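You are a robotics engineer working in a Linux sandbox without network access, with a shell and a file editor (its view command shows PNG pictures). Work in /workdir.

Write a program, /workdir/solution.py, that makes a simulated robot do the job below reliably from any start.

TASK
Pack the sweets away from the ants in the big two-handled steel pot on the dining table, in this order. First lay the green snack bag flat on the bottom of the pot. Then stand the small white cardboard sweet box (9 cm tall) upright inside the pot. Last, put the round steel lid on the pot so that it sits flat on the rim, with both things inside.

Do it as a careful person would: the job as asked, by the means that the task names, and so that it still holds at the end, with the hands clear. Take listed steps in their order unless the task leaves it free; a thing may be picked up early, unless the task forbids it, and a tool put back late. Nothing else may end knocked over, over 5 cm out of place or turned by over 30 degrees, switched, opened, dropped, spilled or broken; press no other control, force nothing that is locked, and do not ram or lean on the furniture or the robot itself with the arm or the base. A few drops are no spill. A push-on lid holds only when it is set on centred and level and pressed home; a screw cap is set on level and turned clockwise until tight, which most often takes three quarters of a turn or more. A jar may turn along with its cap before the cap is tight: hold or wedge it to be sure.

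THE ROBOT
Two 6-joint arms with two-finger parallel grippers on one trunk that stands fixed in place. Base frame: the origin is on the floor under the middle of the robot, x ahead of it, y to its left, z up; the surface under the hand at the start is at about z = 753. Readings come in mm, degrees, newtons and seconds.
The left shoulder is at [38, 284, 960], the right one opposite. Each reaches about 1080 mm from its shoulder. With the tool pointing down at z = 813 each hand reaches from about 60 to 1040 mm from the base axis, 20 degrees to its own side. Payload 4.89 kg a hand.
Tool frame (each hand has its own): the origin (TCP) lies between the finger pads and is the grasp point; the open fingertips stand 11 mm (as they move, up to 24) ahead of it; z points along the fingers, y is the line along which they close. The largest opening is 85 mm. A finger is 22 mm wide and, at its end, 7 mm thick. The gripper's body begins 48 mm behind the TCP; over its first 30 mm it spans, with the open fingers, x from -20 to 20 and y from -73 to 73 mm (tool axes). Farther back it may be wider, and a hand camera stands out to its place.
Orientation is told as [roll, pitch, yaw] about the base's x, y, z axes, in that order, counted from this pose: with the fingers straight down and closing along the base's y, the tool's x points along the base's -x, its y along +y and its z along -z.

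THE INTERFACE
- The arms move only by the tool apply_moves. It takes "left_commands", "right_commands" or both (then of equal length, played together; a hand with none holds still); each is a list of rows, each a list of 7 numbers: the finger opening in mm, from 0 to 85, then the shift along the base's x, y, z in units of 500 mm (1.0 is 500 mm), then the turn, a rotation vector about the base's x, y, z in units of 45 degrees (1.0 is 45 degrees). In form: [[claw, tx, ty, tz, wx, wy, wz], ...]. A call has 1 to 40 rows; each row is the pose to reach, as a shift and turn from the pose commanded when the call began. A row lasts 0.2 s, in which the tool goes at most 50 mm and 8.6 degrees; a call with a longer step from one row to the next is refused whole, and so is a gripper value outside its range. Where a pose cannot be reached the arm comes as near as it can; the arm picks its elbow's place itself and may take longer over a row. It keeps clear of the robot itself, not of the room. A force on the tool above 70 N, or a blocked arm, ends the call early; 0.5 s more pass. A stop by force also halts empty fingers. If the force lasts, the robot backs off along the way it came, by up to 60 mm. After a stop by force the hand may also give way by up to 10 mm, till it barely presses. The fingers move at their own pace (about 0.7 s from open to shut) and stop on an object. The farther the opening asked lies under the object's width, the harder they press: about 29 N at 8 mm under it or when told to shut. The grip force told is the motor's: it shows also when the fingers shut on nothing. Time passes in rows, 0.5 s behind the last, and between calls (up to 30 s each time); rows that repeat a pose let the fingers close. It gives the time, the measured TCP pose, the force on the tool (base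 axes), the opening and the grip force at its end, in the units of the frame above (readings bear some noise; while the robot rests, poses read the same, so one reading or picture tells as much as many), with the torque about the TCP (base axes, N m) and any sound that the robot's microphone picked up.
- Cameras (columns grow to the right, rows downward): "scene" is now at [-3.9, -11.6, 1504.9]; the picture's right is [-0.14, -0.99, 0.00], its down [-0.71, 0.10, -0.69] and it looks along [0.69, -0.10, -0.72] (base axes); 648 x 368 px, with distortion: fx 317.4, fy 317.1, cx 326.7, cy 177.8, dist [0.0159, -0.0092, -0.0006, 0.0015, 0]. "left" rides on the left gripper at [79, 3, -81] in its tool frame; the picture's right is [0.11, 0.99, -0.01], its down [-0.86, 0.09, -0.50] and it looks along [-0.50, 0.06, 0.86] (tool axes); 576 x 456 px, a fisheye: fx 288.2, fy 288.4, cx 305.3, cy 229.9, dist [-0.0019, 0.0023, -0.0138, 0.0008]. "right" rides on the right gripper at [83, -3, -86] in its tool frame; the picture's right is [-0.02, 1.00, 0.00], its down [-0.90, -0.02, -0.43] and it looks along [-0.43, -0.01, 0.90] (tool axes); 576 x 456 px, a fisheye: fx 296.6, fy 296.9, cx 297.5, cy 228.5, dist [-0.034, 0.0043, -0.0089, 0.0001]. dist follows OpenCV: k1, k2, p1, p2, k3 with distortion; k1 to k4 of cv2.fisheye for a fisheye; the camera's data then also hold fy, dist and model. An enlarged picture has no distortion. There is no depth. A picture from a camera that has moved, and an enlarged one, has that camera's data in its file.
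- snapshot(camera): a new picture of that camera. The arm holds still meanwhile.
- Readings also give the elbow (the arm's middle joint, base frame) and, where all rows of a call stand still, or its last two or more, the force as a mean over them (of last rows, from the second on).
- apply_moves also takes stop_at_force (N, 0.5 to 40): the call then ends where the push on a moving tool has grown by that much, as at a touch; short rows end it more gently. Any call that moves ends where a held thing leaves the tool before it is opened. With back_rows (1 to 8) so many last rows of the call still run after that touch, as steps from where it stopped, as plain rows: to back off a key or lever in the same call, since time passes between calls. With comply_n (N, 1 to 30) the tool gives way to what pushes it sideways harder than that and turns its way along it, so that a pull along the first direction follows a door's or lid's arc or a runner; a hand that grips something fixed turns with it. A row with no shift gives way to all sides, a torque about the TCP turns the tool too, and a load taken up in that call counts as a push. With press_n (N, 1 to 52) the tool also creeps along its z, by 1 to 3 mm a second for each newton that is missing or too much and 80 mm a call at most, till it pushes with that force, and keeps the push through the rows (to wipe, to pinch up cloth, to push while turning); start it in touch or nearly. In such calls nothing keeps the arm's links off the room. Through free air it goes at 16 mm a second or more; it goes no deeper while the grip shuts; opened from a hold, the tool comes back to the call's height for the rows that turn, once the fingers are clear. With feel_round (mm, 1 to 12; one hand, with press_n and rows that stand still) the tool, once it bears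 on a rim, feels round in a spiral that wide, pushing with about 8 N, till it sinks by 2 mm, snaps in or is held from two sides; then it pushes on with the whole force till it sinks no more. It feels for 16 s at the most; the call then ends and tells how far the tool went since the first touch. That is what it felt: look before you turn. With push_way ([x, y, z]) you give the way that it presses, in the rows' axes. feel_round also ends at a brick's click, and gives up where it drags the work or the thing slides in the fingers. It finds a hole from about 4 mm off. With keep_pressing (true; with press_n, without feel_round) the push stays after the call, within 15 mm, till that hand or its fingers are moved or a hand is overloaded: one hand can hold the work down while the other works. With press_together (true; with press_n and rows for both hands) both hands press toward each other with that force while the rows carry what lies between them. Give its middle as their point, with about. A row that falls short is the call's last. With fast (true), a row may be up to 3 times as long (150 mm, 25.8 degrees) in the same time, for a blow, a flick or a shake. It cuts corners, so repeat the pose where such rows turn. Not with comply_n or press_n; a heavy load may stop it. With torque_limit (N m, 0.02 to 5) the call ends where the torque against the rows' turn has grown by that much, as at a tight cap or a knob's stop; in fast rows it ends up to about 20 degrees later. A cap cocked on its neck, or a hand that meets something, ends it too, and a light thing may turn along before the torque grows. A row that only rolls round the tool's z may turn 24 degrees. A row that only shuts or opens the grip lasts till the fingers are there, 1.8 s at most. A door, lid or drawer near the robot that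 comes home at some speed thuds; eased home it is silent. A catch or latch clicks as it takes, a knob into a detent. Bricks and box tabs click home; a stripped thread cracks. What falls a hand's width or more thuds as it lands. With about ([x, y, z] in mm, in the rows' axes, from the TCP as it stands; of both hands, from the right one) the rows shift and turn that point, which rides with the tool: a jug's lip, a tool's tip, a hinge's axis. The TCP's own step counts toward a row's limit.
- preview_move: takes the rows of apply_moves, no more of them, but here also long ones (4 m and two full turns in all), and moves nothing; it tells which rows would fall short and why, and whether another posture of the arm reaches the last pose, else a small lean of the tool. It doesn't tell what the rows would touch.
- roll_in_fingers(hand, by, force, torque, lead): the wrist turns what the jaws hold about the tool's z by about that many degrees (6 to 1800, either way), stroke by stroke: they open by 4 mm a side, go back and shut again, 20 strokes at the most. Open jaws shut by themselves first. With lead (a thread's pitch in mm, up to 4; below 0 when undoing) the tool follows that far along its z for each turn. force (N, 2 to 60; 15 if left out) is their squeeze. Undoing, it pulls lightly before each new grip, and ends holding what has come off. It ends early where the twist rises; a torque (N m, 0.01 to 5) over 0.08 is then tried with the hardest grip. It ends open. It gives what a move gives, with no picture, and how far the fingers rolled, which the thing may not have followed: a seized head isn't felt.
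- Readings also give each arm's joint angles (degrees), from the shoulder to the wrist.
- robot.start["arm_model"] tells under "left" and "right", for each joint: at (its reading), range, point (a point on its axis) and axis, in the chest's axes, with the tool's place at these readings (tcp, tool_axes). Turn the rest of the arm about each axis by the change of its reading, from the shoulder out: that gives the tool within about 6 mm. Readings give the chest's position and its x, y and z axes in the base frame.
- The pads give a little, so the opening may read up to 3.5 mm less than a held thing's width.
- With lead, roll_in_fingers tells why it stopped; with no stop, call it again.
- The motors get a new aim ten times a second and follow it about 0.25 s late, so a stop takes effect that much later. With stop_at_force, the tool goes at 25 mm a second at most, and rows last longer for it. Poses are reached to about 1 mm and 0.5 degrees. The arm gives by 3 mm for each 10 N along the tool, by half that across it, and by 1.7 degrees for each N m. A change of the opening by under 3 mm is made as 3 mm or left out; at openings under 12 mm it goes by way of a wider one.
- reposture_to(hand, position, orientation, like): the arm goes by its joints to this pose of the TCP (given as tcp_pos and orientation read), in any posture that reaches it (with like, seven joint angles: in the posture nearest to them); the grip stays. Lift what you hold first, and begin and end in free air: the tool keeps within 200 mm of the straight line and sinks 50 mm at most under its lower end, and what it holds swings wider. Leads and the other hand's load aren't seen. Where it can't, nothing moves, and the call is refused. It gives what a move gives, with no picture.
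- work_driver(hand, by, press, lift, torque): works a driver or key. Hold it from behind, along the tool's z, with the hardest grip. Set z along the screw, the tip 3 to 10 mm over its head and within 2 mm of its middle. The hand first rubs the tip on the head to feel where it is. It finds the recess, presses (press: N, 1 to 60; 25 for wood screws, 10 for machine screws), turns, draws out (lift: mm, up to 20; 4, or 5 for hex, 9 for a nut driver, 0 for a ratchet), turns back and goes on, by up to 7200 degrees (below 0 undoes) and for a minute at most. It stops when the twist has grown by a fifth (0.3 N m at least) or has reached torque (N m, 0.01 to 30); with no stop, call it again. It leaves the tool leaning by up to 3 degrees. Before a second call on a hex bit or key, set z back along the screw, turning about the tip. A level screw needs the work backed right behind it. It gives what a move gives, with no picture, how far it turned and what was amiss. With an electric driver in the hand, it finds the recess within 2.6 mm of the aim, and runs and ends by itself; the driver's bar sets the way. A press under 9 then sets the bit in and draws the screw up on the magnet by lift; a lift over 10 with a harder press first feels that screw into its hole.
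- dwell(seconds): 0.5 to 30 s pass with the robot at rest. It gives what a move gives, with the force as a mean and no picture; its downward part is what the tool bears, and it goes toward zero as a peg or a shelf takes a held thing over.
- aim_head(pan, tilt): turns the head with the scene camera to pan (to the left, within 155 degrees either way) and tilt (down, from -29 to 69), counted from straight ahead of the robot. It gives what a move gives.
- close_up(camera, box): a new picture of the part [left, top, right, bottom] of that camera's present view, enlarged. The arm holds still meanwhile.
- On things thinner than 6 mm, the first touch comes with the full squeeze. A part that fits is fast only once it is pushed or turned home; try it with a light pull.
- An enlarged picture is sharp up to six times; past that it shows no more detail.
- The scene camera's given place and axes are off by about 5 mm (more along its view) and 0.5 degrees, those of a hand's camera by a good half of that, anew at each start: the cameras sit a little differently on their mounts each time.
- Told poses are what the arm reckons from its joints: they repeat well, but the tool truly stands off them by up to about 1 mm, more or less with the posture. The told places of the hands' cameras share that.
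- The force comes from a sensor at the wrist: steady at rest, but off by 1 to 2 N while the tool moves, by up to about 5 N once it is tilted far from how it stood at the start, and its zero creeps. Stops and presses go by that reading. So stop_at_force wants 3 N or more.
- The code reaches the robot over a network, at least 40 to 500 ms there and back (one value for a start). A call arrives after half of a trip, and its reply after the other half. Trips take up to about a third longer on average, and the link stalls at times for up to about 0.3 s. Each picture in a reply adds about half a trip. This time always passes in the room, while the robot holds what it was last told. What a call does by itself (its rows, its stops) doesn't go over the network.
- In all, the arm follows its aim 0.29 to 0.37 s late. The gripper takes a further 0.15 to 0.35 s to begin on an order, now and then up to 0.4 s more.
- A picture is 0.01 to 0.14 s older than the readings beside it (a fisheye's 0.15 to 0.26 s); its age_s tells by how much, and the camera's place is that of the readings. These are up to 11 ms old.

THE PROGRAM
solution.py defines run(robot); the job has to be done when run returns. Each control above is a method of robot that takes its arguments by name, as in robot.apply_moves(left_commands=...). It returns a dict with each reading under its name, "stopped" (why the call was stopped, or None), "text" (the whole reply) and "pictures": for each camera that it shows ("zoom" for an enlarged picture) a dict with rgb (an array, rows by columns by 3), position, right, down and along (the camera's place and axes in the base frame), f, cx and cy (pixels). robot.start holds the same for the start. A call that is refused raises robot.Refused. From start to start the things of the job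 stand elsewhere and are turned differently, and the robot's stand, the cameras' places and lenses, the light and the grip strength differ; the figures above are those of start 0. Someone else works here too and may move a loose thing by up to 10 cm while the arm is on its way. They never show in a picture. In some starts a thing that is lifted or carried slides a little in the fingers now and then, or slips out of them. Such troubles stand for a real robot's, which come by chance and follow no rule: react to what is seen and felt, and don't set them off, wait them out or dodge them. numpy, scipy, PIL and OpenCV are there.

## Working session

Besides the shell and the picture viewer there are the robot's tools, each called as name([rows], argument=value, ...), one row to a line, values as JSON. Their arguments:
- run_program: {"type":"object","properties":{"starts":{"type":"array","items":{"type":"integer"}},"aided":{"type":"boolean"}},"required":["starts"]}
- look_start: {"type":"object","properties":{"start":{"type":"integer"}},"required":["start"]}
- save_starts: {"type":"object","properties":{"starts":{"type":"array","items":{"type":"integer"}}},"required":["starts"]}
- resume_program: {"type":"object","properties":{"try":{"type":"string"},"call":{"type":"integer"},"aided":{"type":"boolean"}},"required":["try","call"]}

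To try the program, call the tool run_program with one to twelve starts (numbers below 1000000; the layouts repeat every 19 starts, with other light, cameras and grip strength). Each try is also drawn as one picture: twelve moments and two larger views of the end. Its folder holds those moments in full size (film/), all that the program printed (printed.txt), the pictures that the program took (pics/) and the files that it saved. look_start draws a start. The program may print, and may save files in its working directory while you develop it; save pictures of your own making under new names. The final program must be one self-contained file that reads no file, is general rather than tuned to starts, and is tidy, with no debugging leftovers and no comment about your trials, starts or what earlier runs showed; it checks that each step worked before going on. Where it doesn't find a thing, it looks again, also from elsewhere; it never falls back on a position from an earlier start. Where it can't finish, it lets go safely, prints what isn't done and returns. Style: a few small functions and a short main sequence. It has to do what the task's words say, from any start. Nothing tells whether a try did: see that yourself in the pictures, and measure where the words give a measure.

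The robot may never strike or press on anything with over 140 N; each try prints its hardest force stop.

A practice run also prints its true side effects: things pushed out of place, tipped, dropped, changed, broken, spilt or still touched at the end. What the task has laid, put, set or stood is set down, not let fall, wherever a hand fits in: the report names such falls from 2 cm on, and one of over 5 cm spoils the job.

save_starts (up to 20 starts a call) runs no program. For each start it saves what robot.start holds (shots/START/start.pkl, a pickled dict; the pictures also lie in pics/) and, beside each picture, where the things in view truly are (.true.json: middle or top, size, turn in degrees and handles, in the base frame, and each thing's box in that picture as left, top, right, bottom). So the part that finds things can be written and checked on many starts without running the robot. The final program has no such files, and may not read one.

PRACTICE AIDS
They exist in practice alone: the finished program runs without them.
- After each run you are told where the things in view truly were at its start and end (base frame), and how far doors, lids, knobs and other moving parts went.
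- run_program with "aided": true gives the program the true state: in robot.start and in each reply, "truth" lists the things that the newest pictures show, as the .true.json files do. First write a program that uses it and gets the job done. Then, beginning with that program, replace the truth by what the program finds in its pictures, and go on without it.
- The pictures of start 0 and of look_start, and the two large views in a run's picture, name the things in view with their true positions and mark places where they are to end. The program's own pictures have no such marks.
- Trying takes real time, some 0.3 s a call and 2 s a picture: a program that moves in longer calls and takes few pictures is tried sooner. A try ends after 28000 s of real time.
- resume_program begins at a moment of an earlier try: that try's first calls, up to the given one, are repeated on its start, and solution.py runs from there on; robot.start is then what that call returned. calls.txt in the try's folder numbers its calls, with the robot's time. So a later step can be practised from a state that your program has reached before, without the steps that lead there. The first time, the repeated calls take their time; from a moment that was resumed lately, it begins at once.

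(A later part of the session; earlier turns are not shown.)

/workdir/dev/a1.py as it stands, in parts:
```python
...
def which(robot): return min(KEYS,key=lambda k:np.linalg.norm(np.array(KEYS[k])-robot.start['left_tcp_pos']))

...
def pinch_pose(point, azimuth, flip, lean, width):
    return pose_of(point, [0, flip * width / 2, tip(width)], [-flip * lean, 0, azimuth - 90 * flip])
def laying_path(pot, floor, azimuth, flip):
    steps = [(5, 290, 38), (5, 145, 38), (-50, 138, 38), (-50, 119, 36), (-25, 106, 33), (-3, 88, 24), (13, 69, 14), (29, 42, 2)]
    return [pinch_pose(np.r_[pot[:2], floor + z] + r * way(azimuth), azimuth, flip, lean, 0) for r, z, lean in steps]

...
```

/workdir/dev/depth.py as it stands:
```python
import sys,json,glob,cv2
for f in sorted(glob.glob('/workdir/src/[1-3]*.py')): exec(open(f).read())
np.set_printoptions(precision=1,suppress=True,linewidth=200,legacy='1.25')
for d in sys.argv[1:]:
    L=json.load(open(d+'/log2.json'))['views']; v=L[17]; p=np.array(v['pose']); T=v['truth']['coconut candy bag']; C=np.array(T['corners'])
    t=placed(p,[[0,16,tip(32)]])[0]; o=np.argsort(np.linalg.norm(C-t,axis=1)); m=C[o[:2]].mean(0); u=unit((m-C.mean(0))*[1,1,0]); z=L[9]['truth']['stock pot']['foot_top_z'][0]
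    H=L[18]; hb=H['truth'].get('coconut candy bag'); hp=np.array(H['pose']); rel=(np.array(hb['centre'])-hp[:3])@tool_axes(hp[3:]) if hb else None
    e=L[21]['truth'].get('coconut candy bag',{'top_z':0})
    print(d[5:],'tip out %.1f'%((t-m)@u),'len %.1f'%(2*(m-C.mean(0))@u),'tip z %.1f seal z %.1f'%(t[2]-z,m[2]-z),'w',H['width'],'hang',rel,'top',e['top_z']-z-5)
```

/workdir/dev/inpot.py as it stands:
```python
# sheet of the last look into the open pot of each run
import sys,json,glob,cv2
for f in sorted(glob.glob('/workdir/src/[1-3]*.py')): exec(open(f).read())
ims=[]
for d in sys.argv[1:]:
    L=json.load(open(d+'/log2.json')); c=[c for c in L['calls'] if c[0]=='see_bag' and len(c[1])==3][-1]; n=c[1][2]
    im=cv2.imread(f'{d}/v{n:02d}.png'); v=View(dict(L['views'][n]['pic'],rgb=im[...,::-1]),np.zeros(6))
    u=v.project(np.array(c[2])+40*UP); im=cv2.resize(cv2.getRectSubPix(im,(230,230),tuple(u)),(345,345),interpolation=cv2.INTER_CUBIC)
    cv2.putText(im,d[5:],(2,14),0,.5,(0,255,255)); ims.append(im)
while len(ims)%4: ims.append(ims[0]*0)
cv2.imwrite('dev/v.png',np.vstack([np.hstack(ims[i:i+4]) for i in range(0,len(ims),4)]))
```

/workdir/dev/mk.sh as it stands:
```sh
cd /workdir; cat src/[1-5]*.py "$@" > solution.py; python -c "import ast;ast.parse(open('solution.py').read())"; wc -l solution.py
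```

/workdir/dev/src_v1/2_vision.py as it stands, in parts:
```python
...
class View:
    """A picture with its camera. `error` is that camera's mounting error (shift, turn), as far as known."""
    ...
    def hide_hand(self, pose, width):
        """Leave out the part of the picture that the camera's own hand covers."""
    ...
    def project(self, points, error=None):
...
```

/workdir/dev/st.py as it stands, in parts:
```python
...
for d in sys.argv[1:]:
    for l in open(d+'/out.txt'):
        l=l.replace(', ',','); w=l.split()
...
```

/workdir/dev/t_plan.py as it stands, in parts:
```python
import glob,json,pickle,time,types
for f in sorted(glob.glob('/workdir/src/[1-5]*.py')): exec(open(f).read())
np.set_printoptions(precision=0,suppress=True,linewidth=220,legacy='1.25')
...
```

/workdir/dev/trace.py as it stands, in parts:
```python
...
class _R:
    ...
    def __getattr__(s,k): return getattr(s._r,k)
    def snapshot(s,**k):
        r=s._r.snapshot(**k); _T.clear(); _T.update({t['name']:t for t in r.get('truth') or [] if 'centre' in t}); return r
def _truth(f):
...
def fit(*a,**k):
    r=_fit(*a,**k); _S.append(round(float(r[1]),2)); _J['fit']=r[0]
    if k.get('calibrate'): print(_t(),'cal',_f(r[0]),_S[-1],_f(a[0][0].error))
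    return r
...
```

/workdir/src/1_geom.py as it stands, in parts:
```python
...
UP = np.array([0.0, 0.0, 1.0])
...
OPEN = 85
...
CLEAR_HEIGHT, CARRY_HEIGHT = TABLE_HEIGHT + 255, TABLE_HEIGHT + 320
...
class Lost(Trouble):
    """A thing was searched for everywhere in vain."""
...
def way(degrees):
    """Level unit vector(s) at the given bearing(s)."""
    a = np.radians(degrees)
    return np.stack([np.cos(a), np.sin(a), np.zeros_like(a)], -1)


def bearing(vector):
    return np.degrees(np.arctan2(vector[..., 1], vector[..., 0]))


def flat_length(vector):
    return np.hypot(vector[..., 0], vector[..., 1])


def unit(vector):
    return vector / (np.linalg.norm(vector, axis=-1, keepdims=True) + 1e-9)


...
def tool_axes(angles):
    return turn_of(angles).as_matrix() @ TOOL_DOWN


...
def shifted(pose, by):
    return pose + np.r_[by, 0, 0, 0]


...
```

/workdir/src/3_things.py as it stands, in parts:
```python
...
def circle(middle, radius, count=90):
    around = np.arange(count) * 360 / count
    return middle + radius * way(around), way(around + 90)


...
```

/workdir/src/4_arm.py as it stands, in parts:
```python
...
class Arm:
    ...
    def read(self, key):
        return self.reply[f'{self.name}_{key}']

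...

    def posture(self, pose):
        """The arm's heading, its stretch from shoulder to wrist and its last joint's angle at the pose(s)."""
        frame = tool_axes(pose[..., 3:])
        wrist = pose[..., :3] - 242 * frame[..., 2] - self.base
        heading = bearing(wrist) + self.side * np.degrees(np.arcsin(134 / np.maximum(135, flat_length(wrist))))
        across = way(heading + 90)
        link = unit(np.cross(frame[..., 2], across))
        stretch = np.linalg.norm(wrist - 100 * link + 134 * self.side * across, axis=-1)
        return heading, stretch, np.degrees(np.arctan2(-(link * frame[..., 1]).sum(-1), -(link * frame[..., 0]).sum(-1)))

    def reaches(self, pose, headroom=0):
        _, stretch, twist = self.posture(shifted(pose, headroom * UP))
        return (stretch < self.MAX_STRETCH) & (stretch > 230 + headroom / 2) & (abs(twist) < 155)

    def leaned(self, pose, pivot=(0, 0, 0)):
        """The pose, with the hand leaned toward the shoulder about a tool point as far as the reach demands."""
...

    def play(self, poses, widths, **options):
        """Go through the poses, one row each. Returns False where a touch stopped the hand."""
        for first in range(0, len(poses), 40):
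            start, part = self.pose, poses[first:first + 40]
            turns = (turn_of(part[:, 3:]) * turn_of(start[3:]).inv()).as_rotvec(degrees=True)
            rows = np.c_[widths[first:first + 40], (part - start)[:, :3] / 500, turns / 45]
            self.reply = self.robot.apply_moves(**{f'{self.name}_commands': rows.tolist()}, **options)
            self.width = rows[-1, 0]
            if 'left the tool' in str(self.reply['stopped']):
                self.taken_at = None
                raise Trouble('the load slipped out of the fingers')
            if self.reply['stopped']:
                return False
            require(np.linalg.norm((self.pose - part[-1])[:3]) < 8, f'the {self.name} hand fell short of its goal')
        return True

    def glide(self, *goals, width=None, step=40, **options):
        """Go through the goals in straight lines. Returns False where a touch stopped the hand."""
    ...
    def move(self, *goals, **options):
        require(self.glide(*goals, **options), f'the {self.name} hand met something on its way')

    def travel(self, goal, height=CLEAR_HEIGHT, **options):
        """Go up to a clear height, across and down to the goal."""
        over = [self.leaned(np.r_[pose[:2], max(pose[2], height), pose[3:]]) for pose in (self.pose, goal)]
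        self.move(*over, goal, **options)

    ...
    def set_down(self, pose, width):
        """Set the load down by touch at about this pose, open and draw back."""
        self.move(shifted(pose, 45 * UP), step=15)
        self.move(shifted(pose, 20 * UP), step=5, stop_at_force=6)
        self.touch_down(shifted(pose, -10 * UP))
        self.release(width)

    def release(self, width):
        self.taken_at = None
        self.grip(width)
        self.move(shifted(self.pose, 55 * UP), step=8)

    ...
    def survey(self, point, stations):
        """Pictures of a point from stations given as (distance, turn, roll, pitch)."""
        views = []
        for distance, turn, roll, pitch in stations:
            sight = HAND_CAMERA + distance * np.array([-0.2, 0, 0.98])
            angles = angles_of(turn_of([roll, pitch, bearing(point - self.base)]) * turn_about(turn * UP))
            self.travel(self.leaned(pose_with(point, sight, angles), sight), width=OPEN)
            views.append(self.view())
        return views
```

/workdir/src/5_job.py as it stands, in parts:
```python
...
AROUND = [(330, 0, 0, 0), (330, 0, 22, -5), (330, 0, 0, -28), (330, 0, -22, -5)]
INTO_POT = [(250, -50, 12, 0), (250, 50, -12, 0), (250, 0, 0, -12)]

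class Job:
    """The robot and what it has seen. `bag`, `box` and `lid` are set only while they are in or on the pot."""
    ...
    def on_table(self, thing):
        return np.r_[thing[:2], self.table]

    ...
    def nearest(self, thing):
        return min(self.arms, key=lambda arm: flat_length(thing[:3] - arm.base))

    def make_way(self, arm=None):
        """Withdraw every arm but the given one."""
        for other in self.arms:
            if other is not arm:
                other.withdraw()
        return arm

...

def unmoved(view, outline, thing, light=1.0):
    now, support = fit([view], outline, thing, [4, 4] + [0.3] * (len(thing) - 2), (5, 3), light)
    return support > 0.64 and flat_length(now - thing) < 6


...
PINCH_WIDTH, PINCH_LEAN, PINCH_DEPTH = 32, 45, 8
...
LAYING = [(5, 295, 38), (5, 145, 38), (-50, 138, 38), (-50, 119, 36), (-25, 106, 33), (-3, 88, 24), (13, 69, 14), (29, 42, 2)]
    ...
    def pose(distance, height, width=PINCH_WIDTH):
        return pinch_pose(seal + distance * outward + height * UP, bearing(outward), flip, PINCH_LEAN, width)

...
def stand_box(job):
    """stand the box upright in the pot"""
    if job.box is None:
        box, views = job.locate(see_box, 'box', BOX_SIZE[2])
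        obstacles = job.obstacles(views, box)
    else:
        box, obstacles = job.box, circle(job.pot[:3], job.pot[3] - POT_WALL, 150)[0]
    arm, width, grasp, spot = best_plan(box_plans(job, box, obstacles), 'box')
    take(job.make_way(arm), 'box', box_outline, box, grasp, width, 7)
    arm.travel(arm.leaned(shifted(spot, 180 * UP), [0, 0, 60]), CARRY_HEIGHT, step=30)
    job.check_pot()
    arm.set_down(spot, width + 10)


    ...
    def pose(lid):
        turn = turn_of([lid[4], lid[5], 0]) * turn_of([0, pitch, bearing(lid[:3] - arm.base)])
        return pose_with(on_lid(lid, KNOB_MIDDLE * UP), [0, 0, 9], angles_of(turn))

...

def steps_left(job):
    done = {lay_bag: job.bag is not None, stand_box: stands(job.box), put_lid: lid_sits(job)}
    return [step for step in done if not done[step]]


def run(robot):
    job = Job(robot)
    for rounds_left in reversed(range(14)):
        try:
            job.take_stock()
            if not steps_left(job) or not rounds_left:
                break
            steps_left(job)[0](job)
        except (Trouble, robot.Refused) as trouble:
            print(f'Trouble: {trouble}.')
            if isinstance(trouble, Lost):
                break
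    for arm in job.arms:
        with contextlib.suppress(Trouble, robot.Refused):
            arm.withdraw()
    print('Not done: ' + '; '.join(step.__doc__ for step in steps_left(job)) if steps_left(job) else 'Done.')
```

View /workdir/dev/v.png

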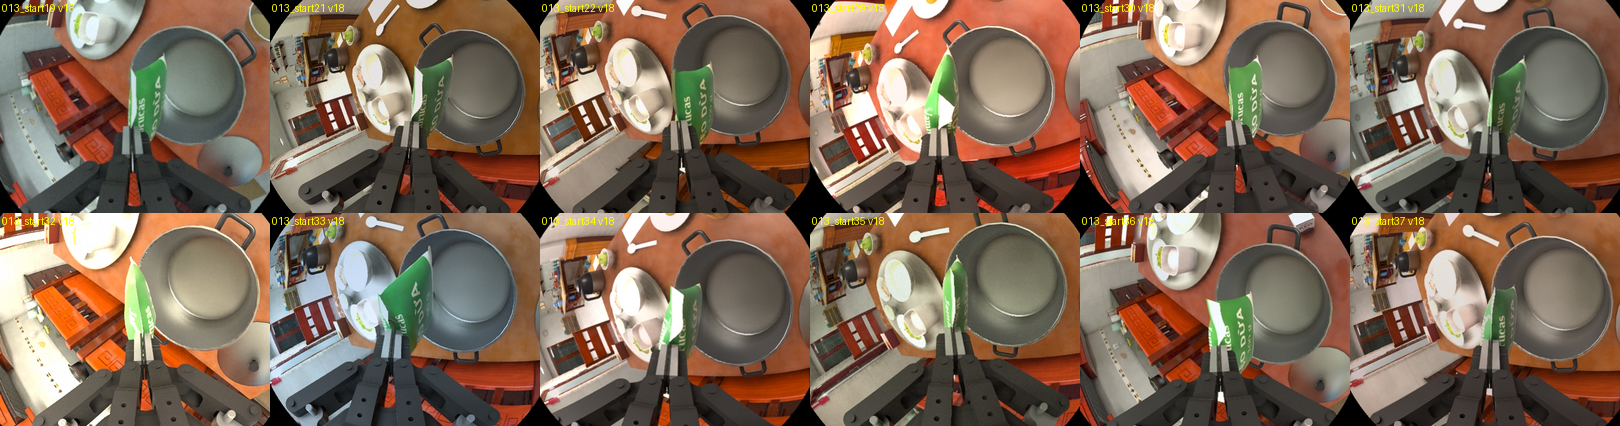

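```bash
cd /workdir && cat > dev/ed.py <<'E'
def ed(f,*pairs):
    s=open(f).read()
    for a,b in zip(pairs[::2],pairs[1::2]):
        assert s.count(a)>=1,(f,a); s=s.replace(a,b)
    open(f,'w').write(s)
E
python - <<'E'
exec(open('dev/ed.py').read())
ed('src/4_arm.py',
'''        _, stretch, twist = self.posture(shifted(pose, headroom * UP))
        return (stretch < self.MAX_STRETCH) & (stretch > 230 + headroom / 2) & (abs(twist) < 155)
''','''        _, stretch, twist = self.posture(shifted(pose, headroom * UP))
        return (stretch < self.MAX_STRETCH) & (flat_length(self.wrist(pose)) > 250) & (abs(twist) < 155)
''',
'''    def posture(self, pose):''','''    def wrist(self, pose):
        return pose[..., :3] - 242 * tool_axes(pose[..., 3:])[..., 2] - self.base

    def posture(self, pose):''',
'''        frame = tool_axes(pose[..., 3:])
        wrist = pose[..., :3] - 242 * frame[..., 2] - self.base
''','''        frame, wrist = tool_axes(pose[..., 3:]), self.wrist(pose)
''',
'def play(self, poses, widths, **options):','def play(self, poses, widths, slack=8, **options):',
"[:3]) < 8, f'the","[:3]) < slack, f'the",
'sight), width=OPEN)','sight), width=OPEN, slack=200)',
'''        self.move(shifted(pose, 45 * UP), step=15)
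        self.move(shifted(pose, 20 * UP), step=5, stop_at_force=6)
''','''        self.move(shifted(pose, 45 * UP), shifted(pose, 22 * UP), step=5, stop_at_force=7)
''')
ed('src/5_job.py',
'INTO_POT = [(250, -50, 12, 0), (250, 50, -12, 0), (250, 0, 0, -12)]','INTO_POT = [(250, -50, 12, 0), (250, 50, -12, 0), (300, 0, 0, 0)]',
'''def unmoved(view, outline, thing, light=1.0):
    now, support = fit([view], outline, thing, [4, 4] + [0.3] * (len(thing) - 2), (5, 3), light)
    return support > 0.64 and''','''def unmoved(view, outline, thing, light=1.0):
    now, support = fit([view], outline, thing, [4, 4, 2] + [0.5] * (len(thing) - 3), (6, 5, 3), light)
    return support > 0.6 and''',
'arm.travel(arm.leaned(shifted(spot, 180 * UP), [0, 0, 60]), CARRY_HEIGHT, step=30)',
'''inward = 15 * way(bearing(job.pot[:3] - spot[:3]))
    arm.travel(arm.leaned(shifted(spot, 180 * UP + inward), [0, 0, 60]), CARRY_HEIGHT, step=30)''')
ed('dev/trace.py',"""    def snapshot(s,**k):
        r=s._r.snapshot(**k); _T""","""    def snapshot(s,**k): return s.note(s._r.snapshot(**k))
    def close_up(s,**k): return s.note(s._r.close_up(**k))
    def note(s,r):
        _T""")
E
cat > dev/d2.py <<'E'
import json,glob,sys,time,os,pickle,types
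for f in sorted(glob.glob('/workdir/src/[1-5]*.py')): exec(open(f).read())
np.set_printoptions(precision=1,suppress=True,linewidth=220,legacy='1.25')
def V(d,n,k=None):
    if k: return [V(d,n+i) for i in range(k)]
    e=json.load(open(d+'/log2.json'))['views'][n]; v=View(dict(e['pic'],rgb=cv2.imread(f'{d}/v{n:02d}.png')[...,::-1]),np.array(e['err']))
    if e['pose']: v.hide_hand(np.array(e['pose']),e['width'])
    v.T=e.get('truth'); v.e=e; return v
def lines(d): return [l.replace(', ',',').split() for l in open(d+'/out.txt') if l[0].isdigit()]
def draw(v,P,col=(255,0,255),im=None):
    if im is None: im=(v.camera['rgb']*(0.6+0.4*v.free[...,None])).astype('u1').copy()
    for u in v.project(P): cv2.circle(im,(int(u[0]*8),int(u[1]*8)),8,col,-1,cv2.LINE_AA,3)
    return im
def sheet(ims,cols,w,out='dev/v.png'):
    ims=[cv2.resize(i,(w,int(w*.79)),interpolation=cv2.INTER_AREA) for i in ims]
    while len(ims)%cols: ims.append(ims[0]*0)
    cv2.imwrite(out,np.vstack([np.hstack(ims[i:i+cols]) for i in range(0,len(ims),cols)])[...,::-1])
E
cat > dev/t5.py <<'E'
exec(open('dev/d2.py').read())
from collections import defaultdict
S=defaultdict(list)
def um(view,outline,thing):
    now, support = fit([view], outline, thing, [4, 4, 2] + [0.5] * (len(thing) - 3), (6, 5, 3)); return support,flat_length(now-thing)
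for d in sys.argv[1:]:
    for w in lines(d):
        if w[1].startswith('see_') and w[2].endswith('+4'): th=np.array(eval(w[3]))
        if w[1]=='unmoved' and w[2]!='near_rim' and float(w[5])>.3:
            v=V(d,int(w[3][1:])); o=eval(w[2]); S[w[2]].append(um(v,o,th))
            for r in(12,25):
                for az in(0,100,200,280):
                    g=th.copy(); g[:3]+=r*way(az); a,b=um(v,o,g); S[w[2],r].append([a*(b<6),a>.6 and b<6])
np.set_printoptions(precision=2)
for k,v in S.items(): v=np.array(v); print(k,len(v),v.min(0),v.mean(0),v.max(0))
E
python dev/t5.py runs/013*
cat > dev/x_bag.py <<'E'


_ts=Job.take_stock
def _take(self):
    global PINCH_DEPTH
    PINCH_DEPTH=(3,4.5,6)[int(self.robot.start['left_tcp_pos'][0]*10)%3]
    _ts(self)
    if self.bag is not None: raise Lost('depth %s'%PINCH_DEPTH)
Job.take_stock=_take
E
sed -i 's/reversed(range(14))/reversed(range(ROUNDS))/; s/^def steps_left/ROUNDS = 14\n\n\ndef steps_left/' src/5_job.py; echo 'ROUNDS=4' >> dev/x_bag.py; sh dev/mk.sh dev/trace.py dev/x_bag.py
```

```text
bag_outline 24 [0.9  0.27] [0.95 2.24] [0.97 3.76]
('bag_outline', 12) 96 [0. 0.] [0.54 0.6 ] [0.97 1.  ]
('bag_outline', 25) 96 [0. 0.] [0.46 0.4 ] [0.77 1.  ]
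box_outline 22 [0.7  0.43] [0.96 1.36] [1.   2.26]
('box_outline', 12) 88 [0. 0.] [0.24 0.07] [0.84 1.  ]
('box_outline', 25) 88 [0. 0.] [0.21 0.02] [0.83 1.  ]
lid_outline 34 [0.74 0.07] [0.88 0.49] [0.98 0.97]
('lid_outline', 12) 136 [0. 0.] [0.02 0.  ] [0.41 0.  ]
('lid_outline', 25) 136 [0. 0.] [0.08 0.  ] [0.23 0.  ]
975 solution.py
```

run_program(starts=[38,39,40,41,42,43,44,45,46], aided=true)

```text
start 38: the program ran to its end; ended at 160 s after 62 calls; force stops 0; side effects: none; picture: runs/014_start38/film.png
truly, at the start (base frame, mm): coconut candy bag middle [526.0, -121.0, 767.0]; sweet box middle [564.0, -243.0, 798.0], turned -96.0 degrees; pot lid middle [572.0, 138.0, 774.0], turned 72.0 degrees; stock pot middle [852.0, -3.0, 828.0], turned 73.0 degrees; vitamin tub middle [742.0, -351.0, 931.0], turned 133.0 degrees; tea box middle [492.0, -390.0, 795.0], turned 57.0 degrees; milk powder tin middle [746.0, -354.0, 831.0], turned 132.0 degrees; small glass middle [483.0, -463.0, 796.0], turned 76.0 degrees
truly, at the end (base frame, mm): coconut candy bag middle [860.0, -4.0, 774.0]; sweet box middle [564.0, -243.0, 798.0], turned -96.0 degrees; pot lid middle [572.0, 138.0, 774.0], turned 72.0 degrees; stock pot middle [852.0, -3.0, 828.0], turned 73.0 degrees; small glass middle [483.0, -463.0, 796.0], turned 76.0 degrees; tea box middle [492.0, -390.0, 795.0], turned 57.0 degrees; vitamin tub middle [742.0, -351.0, 931.0], turned 133.0 degrees
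Trouble: depth 3.
Not done: stand the box upright in the pot; put the lid flat on the pot's rim

start 39: the program ran to its end; ended at 150 s after 65 calls; force stops 0; side effects: none; picture: runs/014_start39/film.png
truly, at the start (base frame, mm): coconut candy bag middle [521.0, -56.0, 770.0]; sweet box middle [508.0, -229.0, 798.0], turned 106.0 degrees; pot lid middle [558.0, 191.0, 778.0], turned 83.0 degrees; stock pot middle [827.0, 100.0, 831.0], turned 105.0 degrees; vitamin tub middle [672.0, -245.0, 933.0], turned 105.0 degrees; milk powder tin middle [673.0, -250.0, 835.0], turned 105.0 degrees; tea glass middle [760.0, -123.0, 811.0], turned 82.0 degrees; tea box middle [507.0, -334.0, 796.0], turned 103.0 degrees
truly, at the end (base frame, mm): coconut candy bag middle [836.0, 96.0, 774.0]; stock pot top [827.0, 100.0, 761.0], turned 105.0 degrees; sweet box middle [508.0, -229.0, 798.0], turned 106.0 degrees; pot lid middle [558.0, 191.0, 778.0], turned 83.0 degrees; stock pot middle [827.0, 100.0, 831.0], turned 105.0 degrees; tea box middle [507.0, -334.0, 796.0], turned 103.0 degrees; small glass middle [565.0, -402.0, 799.0], turned 53.0 degrees; vitamin tub middle [672.0, -245.0, 933.0], turned 105.0 degrees
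Trouble: depth 4.5.
Not done: stand the box upright in the pot; put the lid flat on the pot's rim

start 40: the program ran to its end; ended at 166 s after 65 calls; force stops 0; side effects: none; picture: runs/014_start40/film.png
truly, at the start (base frame, mm): coconut candy bag middle [518.0, -111.0, 760.0]; sweet box middle [598.0, -200.0, 791.0], turned 27.0 degrees; pot lid middle [542.0, 142.0, 768.0], turned 111.0 degrees; stock pot middle [826.0, 51.0, 821.0], turned 108.0 degrees; vitamin tub middle [741.0, -358.0, 922.0], turned 49.0 degrees; tea glass middle [726.0, -195.0, 801.0], turned 108.0 degrees; tea box middle [497.0, -385.0, 789.0], turned 78.0 degrees; milk powder tin middle [738.0, -362.0, 824.0], turned 48.0 degrees
truly, at the end (base frame, mm): coconut candy bag middle [851.0, 45.0, 766.0]; stock pot top [826.0, 51.0, 751.0], turned 108.0 degrees; sweet box middle [598.0, -200.0, 791.0], turned 27.0 degrees; pot lid middle [542.0, 142.0, 768.0], turned 111.0 degrees; stock pot middle [826.0, 51.0, 821.0], turned 108.0 degrees; small glass middle [502.0, -455.0, 789.0], turned 81.0 degrees; tea box middle [497.0, -385.0, 789.0], turned 78.0 degrees; vitamin tub middle [741.0, -358.0, 922.0], turned 49.0 degrees
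Trouble: depth 3.
Not done: stand the box upright in the pot; put the lid flat on the pot's rim

start 41: the program ran to its end; ended at 152 s after 63 calls; force stops 0; side effects: none; picture: runs/014_start41/film.png
truly, at the start (base frame, mm): coconut candy bag middle [479.0, -9.0, 770.0]; sweet box middle [458.0, -116.0, 799.0], turned 163.0 degrees; pot lid middle [507.0, 264.0, 778.0], turned 95.0 degrees; stock pot middle [781.0, 158.0, 831.0], turned 99.0 degrees; vitamin tub middle [638.0, -179.0, 928.0], turned 145.0 degrees; milk powder tin middle [642.0, -182.0, 833.0], turned 144.0 degrees; tea box middle [471.0, -284.0, 796.0], turned 112.0 degrees; small glass middle [477.0, -353.0, 799.0], turned 83.0 degrees; tea glass middle [739.0, -69.0, 811.0], turned 82.0 degrees
truly, at the end (base frame, mm): coconut candy bag middle [807.0, 158.0, 778.0]; stock pot top [781.0, 158.0, 761.0], turned 99.0 degrees; sweet box middle [458.0, -116.0, 799.0], turned 163.0 degrees; pot lid middle [507.0, 264.0, 778.0], turned 95.0 degrees; stock pot middle [781.0, 158.0, 831.0], turned 99.0 degrees; small glass middle [477.0, -353.0, 799.0], turned 83.0 degrees; tea box middle [471.0, -284.0, 796.0], turned 112.0 degrees
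Trouble: depth 3.
Not done: stand the box upright in the pot; put the lid flat on the pot's rim

start 42: the program ran to its end; ended at 210 s after 90 calls; force stops 0; side effects: none; picture: runs/014_start42/film.png
truly, at the start (base frame, mm): coconut candy bag middle [577.0, -40.0, 757.0]; sweet box middle [564.0, -182.0, 785.0], turned 115.0 degrees; pot lid middle [587.0, 220.0, 765.0], turned 94.0 degrees; stock pot middle [871.0, 129.0, 818.0], turned 104.0 degrees; vitamin tub middle [722.0, -255.0, 918.0], turned 85.0 degrees; milk powder tin middle [722.0, -260.0, 820.0], turned 85.0 degrees; tea box middle [570.0, -316.0, 783.0], turned 104.0 degrees; small glass middle [578.0, -384.0, 786.0], turned 84.0 degrees; tea glass middle [873.0, -109.0, 798.0], turned 108.0 degrees
truly, at the end (base frame, mm): coconut candy bag middle [891.0, 125.0, 762.0]; stock pot top [871.0, 129.0, 748.0], turned 104.0 degrees; sweet box middle [564.0, -182.0, 785.0], turned 115.0 degrees; pot lid middle [587.0, 220.0, 765.0], turned 94.0 degrees; stock pot middle [871.0, 129.0, 818.0], turned 104.0 degrees; small glass middle [578.0, -384.0, 786.0], turned 84.0 degrees
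Trouble: the bag is no longer where it was.
Trouble: depth 4.5.
Not done: stand the box upright in the pot; put the lid flat on the pot's rim

start 43: the program ran to its end; ended at 140 s after 62 calls; force stops 0; side effects: none; picture: runs/014_start43/film.png
truly, at the start (base frame, mm): coconut candy bag middle [566.0, -221.0, 767.0]; sweet box middle [581.0, -338.0, 796.0], turned -152.0 degrees; pot lid middle [634.0, 24.0, 775.0], turned 87.0 degrees; stock pot middle [889.0, -115.0, 828.0], turned 94.0 degrees; vitamin tub middle [747.0, -453.0, 933.0], turned 46.0 degrees; milk powder tin middle [743.0, -456.0, 832.0], turned 46.0 degrees; tea glass middle [852.0, -345.0, 808.0], turned 63.0 degrees; tea box middle [499.0, -487.0, 794.0], turned 76.0 degrees; small glass middle [494.0, -558.0, 796.0], turned 71.0 degrees; omelette plate middle [930.0, -482.0, 766.0], turned 85.0 degrees
truly, at the end (base frame, mm): coconut candy bag middle [904.0, -117.0, 772.0]; sweet box middle [581.0, -338.0, 796.0], turned -152.0 degrees; pot lid middle [634.0, 24.0, 775.0], turned 87.0 degrees; stock pot middle [889.0, -115.0, 828.0], turned 94.0 degrees; tea box middle [499.0, -487.0, 794.0], turned 76.0 degrees; small glass middle [494.0, -558.0, 796.0], turned 71.0 degrees; vitamin tub middle [747.0, -453.0, 933.0], turned 46.0 degrees
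Trouble: depth 4.5.
Not done: stand the box upright in the pot; put the lid flat on the pot's rim

start 44: the program ran to its end; ended at 158 s after 65 calls; force stops 0; side effects: none; picture: runs/014_start44/film.png
truly, at the start (base frame, mm): coconut candy bag middle [592.0, -93.0, 765.0]; sweet box middle [602.0, -301.0, 796.0], turned 155.0 degrees; pot lid middle [644.0, 152.0, 773.0], turned 108.0 degrees; stock pot middle [901.0, 41.0, 826.0], turned 74.0 degrees; vitamin tub middle [725.0, -321.0, 924.0], turned 88.0 degrees; tea box middle [556.0, -370.0, 794.0], turned 94.0 degrees; milk powder tin middle [724.0, -326.0, 828.0], turned 88.0 degrees; small glass middle [562.0, -436.0, 794.0], turned 78.0 degrees; tea glass middle [823.0, -242.0, 806.0], turned 114.0 degrees
truly, at the end (base frame, mm): coconut candy bag middle [911.0, 44.0, 780.0]; stock pot top [901.0, 41.0, 756.0], turned 74.0 degrees; sweet box middle [602.0, -301.0, 796.0], turned 155.0 degrees; pot lid middle [644.0, 152.0, 773.0], turned 108.0 degrees; stock pot middle [901.0, 41.0, 826.0], turned 74.0 degrees; small glass middle [562.0, -436.0, 794.0], turned 78.0 degrees; tea box middle [556.0, -370.0, 794.0], turned 94.0 degrees; vitamin tub middle [725.0, -321.0, 924.0], turned 88.0 degrees
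Trouble: depth 3.
Not done: stand the box upright in the pot; put the lid flat on the pot's rim

start 45: the program ran to its end; ended at 140 s after 62 calls; force stops 0; side effects: none; picture: runs/014_start45/film.png
truly, at the start (base frame, mm): coconut candy bag middle [484.0, -205.0, 770.0]; sweet box middle [460.0, -342.0, 800.0], turned -74.0 degrees; pot lid middle [531.0, 47.0, 778.0], turned 79.0 degrees; stock pot middle [806.0, -58.0, 831.0], turned 98.0 degrees; vitamin tub middle [594.0, -426.0, 936.0], turned 138.0 degrees; milk powder tin middle [598.0, -429.0, 836.0], turned 138.0 degrees; tea box middle [450.0, -483.0, 798.0], turned 94.0 degrees; tea glass middle [761.0, -313.0, 811.0], turned 125.0 degrees; small glass middle [476.0, -548.0, 799.0], turned 107.0 degrees
truly, at the end (base frame, mm): coconut candy bag middle [824.0, -65.0, 775.0]; sweet box middle [460.0, -342.0, 800.0], turned -74.0 degrees; pot lid middle [531.0, 47.0, 778.0], turned 79.0 degrees; stock pot middle [806.0, -58.0, 831.0], turned 98.0 degrees; vitamin tub middle [594.0, -426.0, 936.0], turned 138.0 degrees; tea box middle [450.0, -483.0, 798.0], turned 94.0 degrees; milk powder tin middle [598.0, -429.0, 836.0], turned 138.0 degrees; small glass middle [476.0, -548.0, 799.0], turned 107.0 degrees
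Trouble: depth 3.
Not done: stand the box upright in the pot; put the lid flat on the pot's rim

start 46: the program ran to its end; ended at 139 s after 62 calls; force stops 0; side effects: none; picture: runs/014_start46/film.png
truly, at the start (base frame, mm): coconut candy bag middle [550.0, -181.0, 757.0]; sweet box middle [522.0, -331.0, 787.0], turned -94.0 degrees; pot lid middle [580.0, 76.0, 764.0], turned 78.0 degrees; stock pot middle [864.0, -37.0, 818.0], turned 110.0 degrees; vitamin tub middle [724.0, -416.0, 926.0], turned 138.0 degrees; tea box middle [527.0, -451.0, 784.0], turned 98.0 degrees; milk powder tin middle [728.0, -419.0, 825.0], turned 138.0 degrees; tea glass middle [768.0, -282.0, 798.0], turned 107.0 degrees; small glass middle [530.0, -525.0, 786.0], turned 80.0 degrees
truly, at the end (base frame, mm): coconut candy bag middle [861.0, -24.0, 762.0]; sweet box middle [522.0, -331.0, 787.0], turned -94.0 degrees; pot lid middle [580.0, 76.0, 764.0], turned 78.0 degrees; stock pot middle [864.0, -37.0, 818.0], turned 110.0 degrees; vitamin tub middle [724.0, -416.0, 926.0], turned 138.0 degrees; tea box middle [527.0, -451.0, 784.0], turned 98.0 degrees; small glass middle [530.0, -525.0, 786.0], turned 80.0 degrees
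Trouble: depth 4.5.
Not done: stand the box upright in the pot; put the lid flat on the pot's rim
```

```bash
cd /workdir && python dev/depth.py runs/014_start{38,39,40,41,43,44,45,46}; c(){ sed 's/, /,/g; s/\.0\b//g' | cut -c1-230; }; grep 'bag\|STOP' runs/014_start42/out.txt | grep -v '+1 '| c; for d in runs/014*; do echo $d $(grep 'see_bag v[0-9]*+3 \[' $d/out.txt | head -1 | c | cut -d' ' -f4-); done; python dev/inpot.py runs/014*
```

```text
014_start38 tip out 9.3 len 136.0 tip z 6.0 seal z 16.0 w 0.0 hang [-11.   31.6  70.5] top 37.0
014_start39 tip out 10.6 len 135.6 tip z 5.8 seal z 16.5 w 0.5 hang [ 2.3 28.1 74.5] top 39.0
014_start40 tip out 9.3 len 135.9 tip z 6.4 seal z 17.0 w 0.3 hang [-13.   30.4  66.5] top 36.0
014_start41 tip out 11.4 len 135.9 tip z 6.0 seal z 17.0 w 0.0 hang [-18.2  31.9  66. ] top 46.0
014_start43 tip out 9.1 len 135.6 tip z 5.8 seal z 16.0 w 0.3 hang [-0.1 10.2 74.3] top 37.0
014_start44 tip out 9.9 len 135.6 tip z 5.7 seal z 17.0 w 0.4 hang [ 3.2 27.2 67.8] top 53.0
014_start45 tip out 10.4 len 135.6 tip z 5.4 seal z 16.5 w 0.0 hang [26.5 17.1 68.6] top 35.0
014_start46 tip out 9.9 len 136.3 tip z 5.1 seal z 16.0 w 0.3 hang [ 7.7 14.  75.4] top 36.0
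66 see_bag v9+3 None m0.48 0.1 | T [577,-40,757] top 27 z [15,16,16,15]
82 see_bag v12+4 [577.3,-39.4,759,97.3,0.7,3.1,-0.4,3.2,-0.8,-3.5,0.5,-2.8] m2.17 0.92 | T [577,-40,757] top 27 z [15,16,16,15]
82 plan bag 69.2 left [568,29,744] [0,1,0] 1
93 unmoved bag_outline v16 True 0.97 [1.1,1.9]
99 STOP left left [-0.1,0.4,9.4] [-0.9,0.1,3] 
101 STOP left left [-0.1,0.6,9.2] [-0.7,-0.2,3.2] 
102 unmoved bag_outline v17 False 0.83 [4.3,-4.8]
Trouble: the bag is no longer where it was.
120 see_bag v19+3 None m0.50 0.11 | T [577,-40,757] top 27 z [15,16,16,15]
136 see_bag v22+4 [577.5,-39.5,758.9,97.3,0.8,3.1,-0.6,3.3,-0.8,-3.5,0.6,-2.9] m2.17 0.92 | T [577,-40,757] top 27 z [15,16,16,15]
136 plan bag 69.2 left [569,29,744] [0,1,0] 1
147 unmoved bag_outline v26 True 0.95 [1,1.6]
153 STOP left left [-0,0,9.2] [-0.5,-0.6,2] 
155 STOP left left [-0.1,0.3,9] [-0.8,-0.8,2.4] 
156 unmoved bag_outline v27 True 0.92 [0.7,1.5]
203 see_bag v31+3 [891.5,125.7,765.4,162.2,-0.4,1.8,-0.3,3,-0.6,-2.4,1.3,-2.4] m1.85 0.79 | T [891,125,762] top 32 z [22,20,21,20]
runs/014_start38 [861.8,-3.3,775.6,220.2,-6.9,-0.3,3.6,4.8,5.3,-2.3,-2,-2.2] m1.77 0.64 | T [860,-4,774] top 40 z [39,37,30,10]
runs/014_start39 [838.4,96.2,778.7,156.4,-3.1,-0.8,5.4,3.3,6.2,-5.2,-8.6,2.6] m1.90 0.87 | T [836,96,774] top 42 z [8,17,17,8]
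runs/014_start40 [852.6,45.4,768.7,174.5,-5.2,0.7,8.4,2.9,4.3,-5.5,-7.5,1.9] m1.79 0.85 | T [851,45,766] top 39 z [30,23,17,15]
runs/014_start41 [806.2,160.6,778.9,179.7,-7.8,-0.5,10.8,-2.6,0.9,0.2,-3.9,2.9] m1.64 0.62 | T [807,158,778] top 49 z [18,11,14,24]
runs/014_start42 [891.5,125.7,765.4,162.2,-0.4,1.8,-0.3,3,-0.6,-2.4,1.3,-2.4] m1.85 0.79 | T [891,125,762] top 32 z [22,20,21,20]
runs/014_start43 [903.6,-117,774.4,184.1,-12.9,-5.6,4.6,7.3,5.8,-0.8,2.5,-0.9] m1.84 0.87 | T [904,-117,772] top 42 z [26,28,19,16]
runs/014_start44 [916.8,71.6,773.3,236.7,2.2,-1.7,-1.7,2,1,-2.3,-1.7,2.1] m1.27 0.4 | T [911,44,780] top 57 z [36,20,34,32]
runs/014_start45 [826.2,-64.9,778.4,184,-9.5,-1.5,3.6,6.3,4.5,-1.8,1.3,-3.1] m1.92 0.83 | T [824,-65,775] top 38 z [30,14,4,32]
runs/014_start46 [860.3,-23.4,764.7,246.3,-2.5,-0.3,3.1,2.7,3.8,-3.2,-4.4,0.8] m1.90 0.72 | T [861,-24,762] top 40 z [40,6,16,5]
```

View /workdir/dev/v.png

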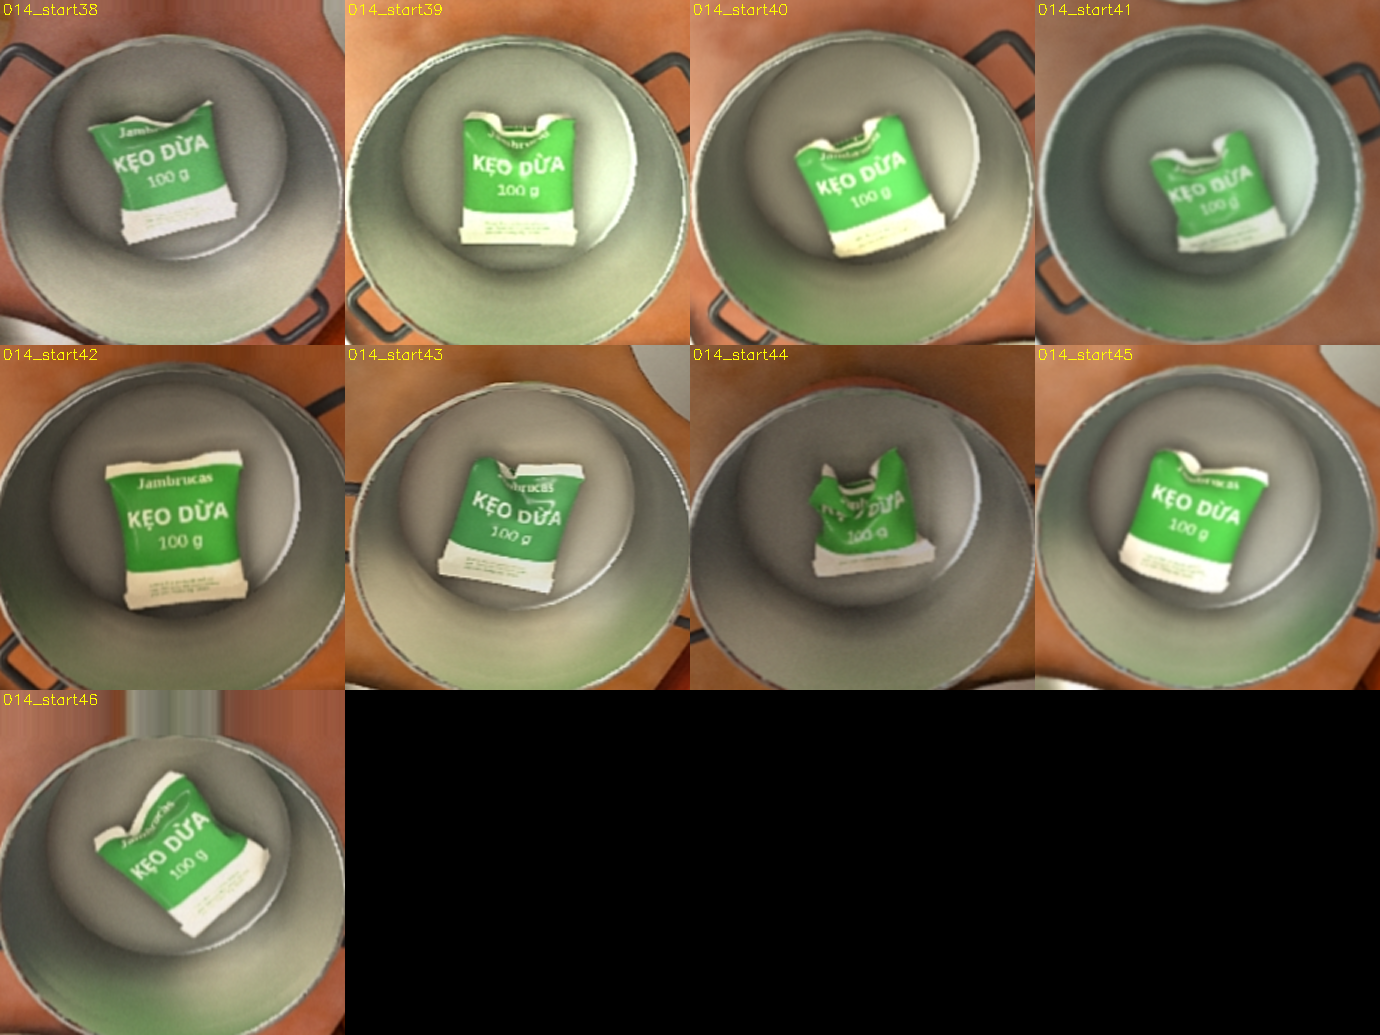

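```bash
cd /workdir && grep '^KEYS\|^def which' dev/a1.py > dev/x_keys.py && cat > dev/x_pinch.py <<'E'

OLD=[(5, 295, 38), (5, 145, 38), (-50, 138, 38), (-50, 119, 36), (-25, 106, 33), (-3, 88, 24), (13, 69, 14), (29, 42, 2)]
NEW=[(5, 295, 38), (5, 155, 38), (-70, 146, 30), (-68, 130, 30), (-40, 120, 35), (-12, 103, 30), (10, 81, 20), (24, 60, 8), (31, 46, 1)]
#        lean depth z0 z1 slow path
VARS=[(45, 8, 0, 7, 1, NEW),(45, 8, 4, 12, 3, NEW),(55, 8, 2, 10, 3, NEW),(55, 11, 1, 10, 3, NEW)]
def run(robot):
    np.set_printoptions(precision=0,suppress=True,linewidth=200,legacy='1.25')
    k=which(robot)%len(VARS); lean,depth,z0,z1,slow,path=VARS[k]; LAYING[:]=path
    T={}; n=[0]
    def note(r): T.update({t['name']:t for t in r['truth'] if 'centre' in t}); return r
    def snap(box=(190,170,420,380)):
        r=note(robot.close_up(camera=arm.name,box=list(box))); cv2.imwrite('c%d.png'%n[0],r['pictures']['zoom']['rgb'][...,::-1]); n[0]+=1
    note(robot.start); job=Job(robot); job.make_way(); note(robot.snapshot(camera='scene'))
    p=T['stock pot']; job.table=p['foot_top_z'][0]; job.pot=np.r_[p['centre'][:2],job.table+150,118]
    C=np.array(T['coconut candy bag']['corners']); m=C[np.argsort(-C[:,1])[:2]].mean(0); outward=unit((m-C.mean(0))*[1,1,0]); seal=job.on_table(m); flip=1
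    arm=job.nearest(job.pot)
    def pose(distance, height, width=PINCH_WIDTH): return pinch_pose(seal + distance * outward + height * UP, bearing(outward), flip, lean, width)
    arm.travel(pose(6, 25), width=PINCH_WIDTH); h=5.7
    arm.move(pose(6, h+z0),pose(-depth, h+z0), step=4); f=arm.read('ft_force'); snap()
    widths=[w for w in (26,20,14,8) for _ in range(slow)]+[0]*4
    arm.play(np.array([pose(-depth, h+z0 + (z1-z0) * (1 - w / PINCH_WIDTH), w) for w in widths]), widths); snap()
    arm.move(shifted(arm.pose, 110 * UP - 30 * outward), step=12)
    over, lowered, *laying = laying_path(job, arm, flip)
    arm.travel(over, over[2], step=30); snap()
    B=T['coconut candy bag']; rel=(np.array(B['centre'])-arm.pose[:3])@tool_axes(arm.pose[3:])-[0,0,24]; w=arm.read('width')
    arm.move(lowered, step=15); arm.glide(*laying, step=5, stop_at_force=9); snap(); arm.release(PINCH_WIDTH)
    arm.travel(arm.leaned(np.r_[job.pot[:2],job.pot[2]+110,0,0,bearing(job.floor-arm.base)]),width=85); snap((190,40,420,250))
    B=T['coconut candy bag']
    print('VAR',k,'force',f,'w',w,'hang',rel,'short %.0f'%(68-depth-np.linalg.norm(rel)),'top',B['top_z']-job.table-5,'off %.0f'%flat_length(B['centre']-job.floor),np.array(B['corners'])[:,2]-job.table-5,file=open('out.txt','w'))
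E
sh dev/mk.sh dev/x_keys.py dev/x_pinch.py
```

```text
927 solution.py
```

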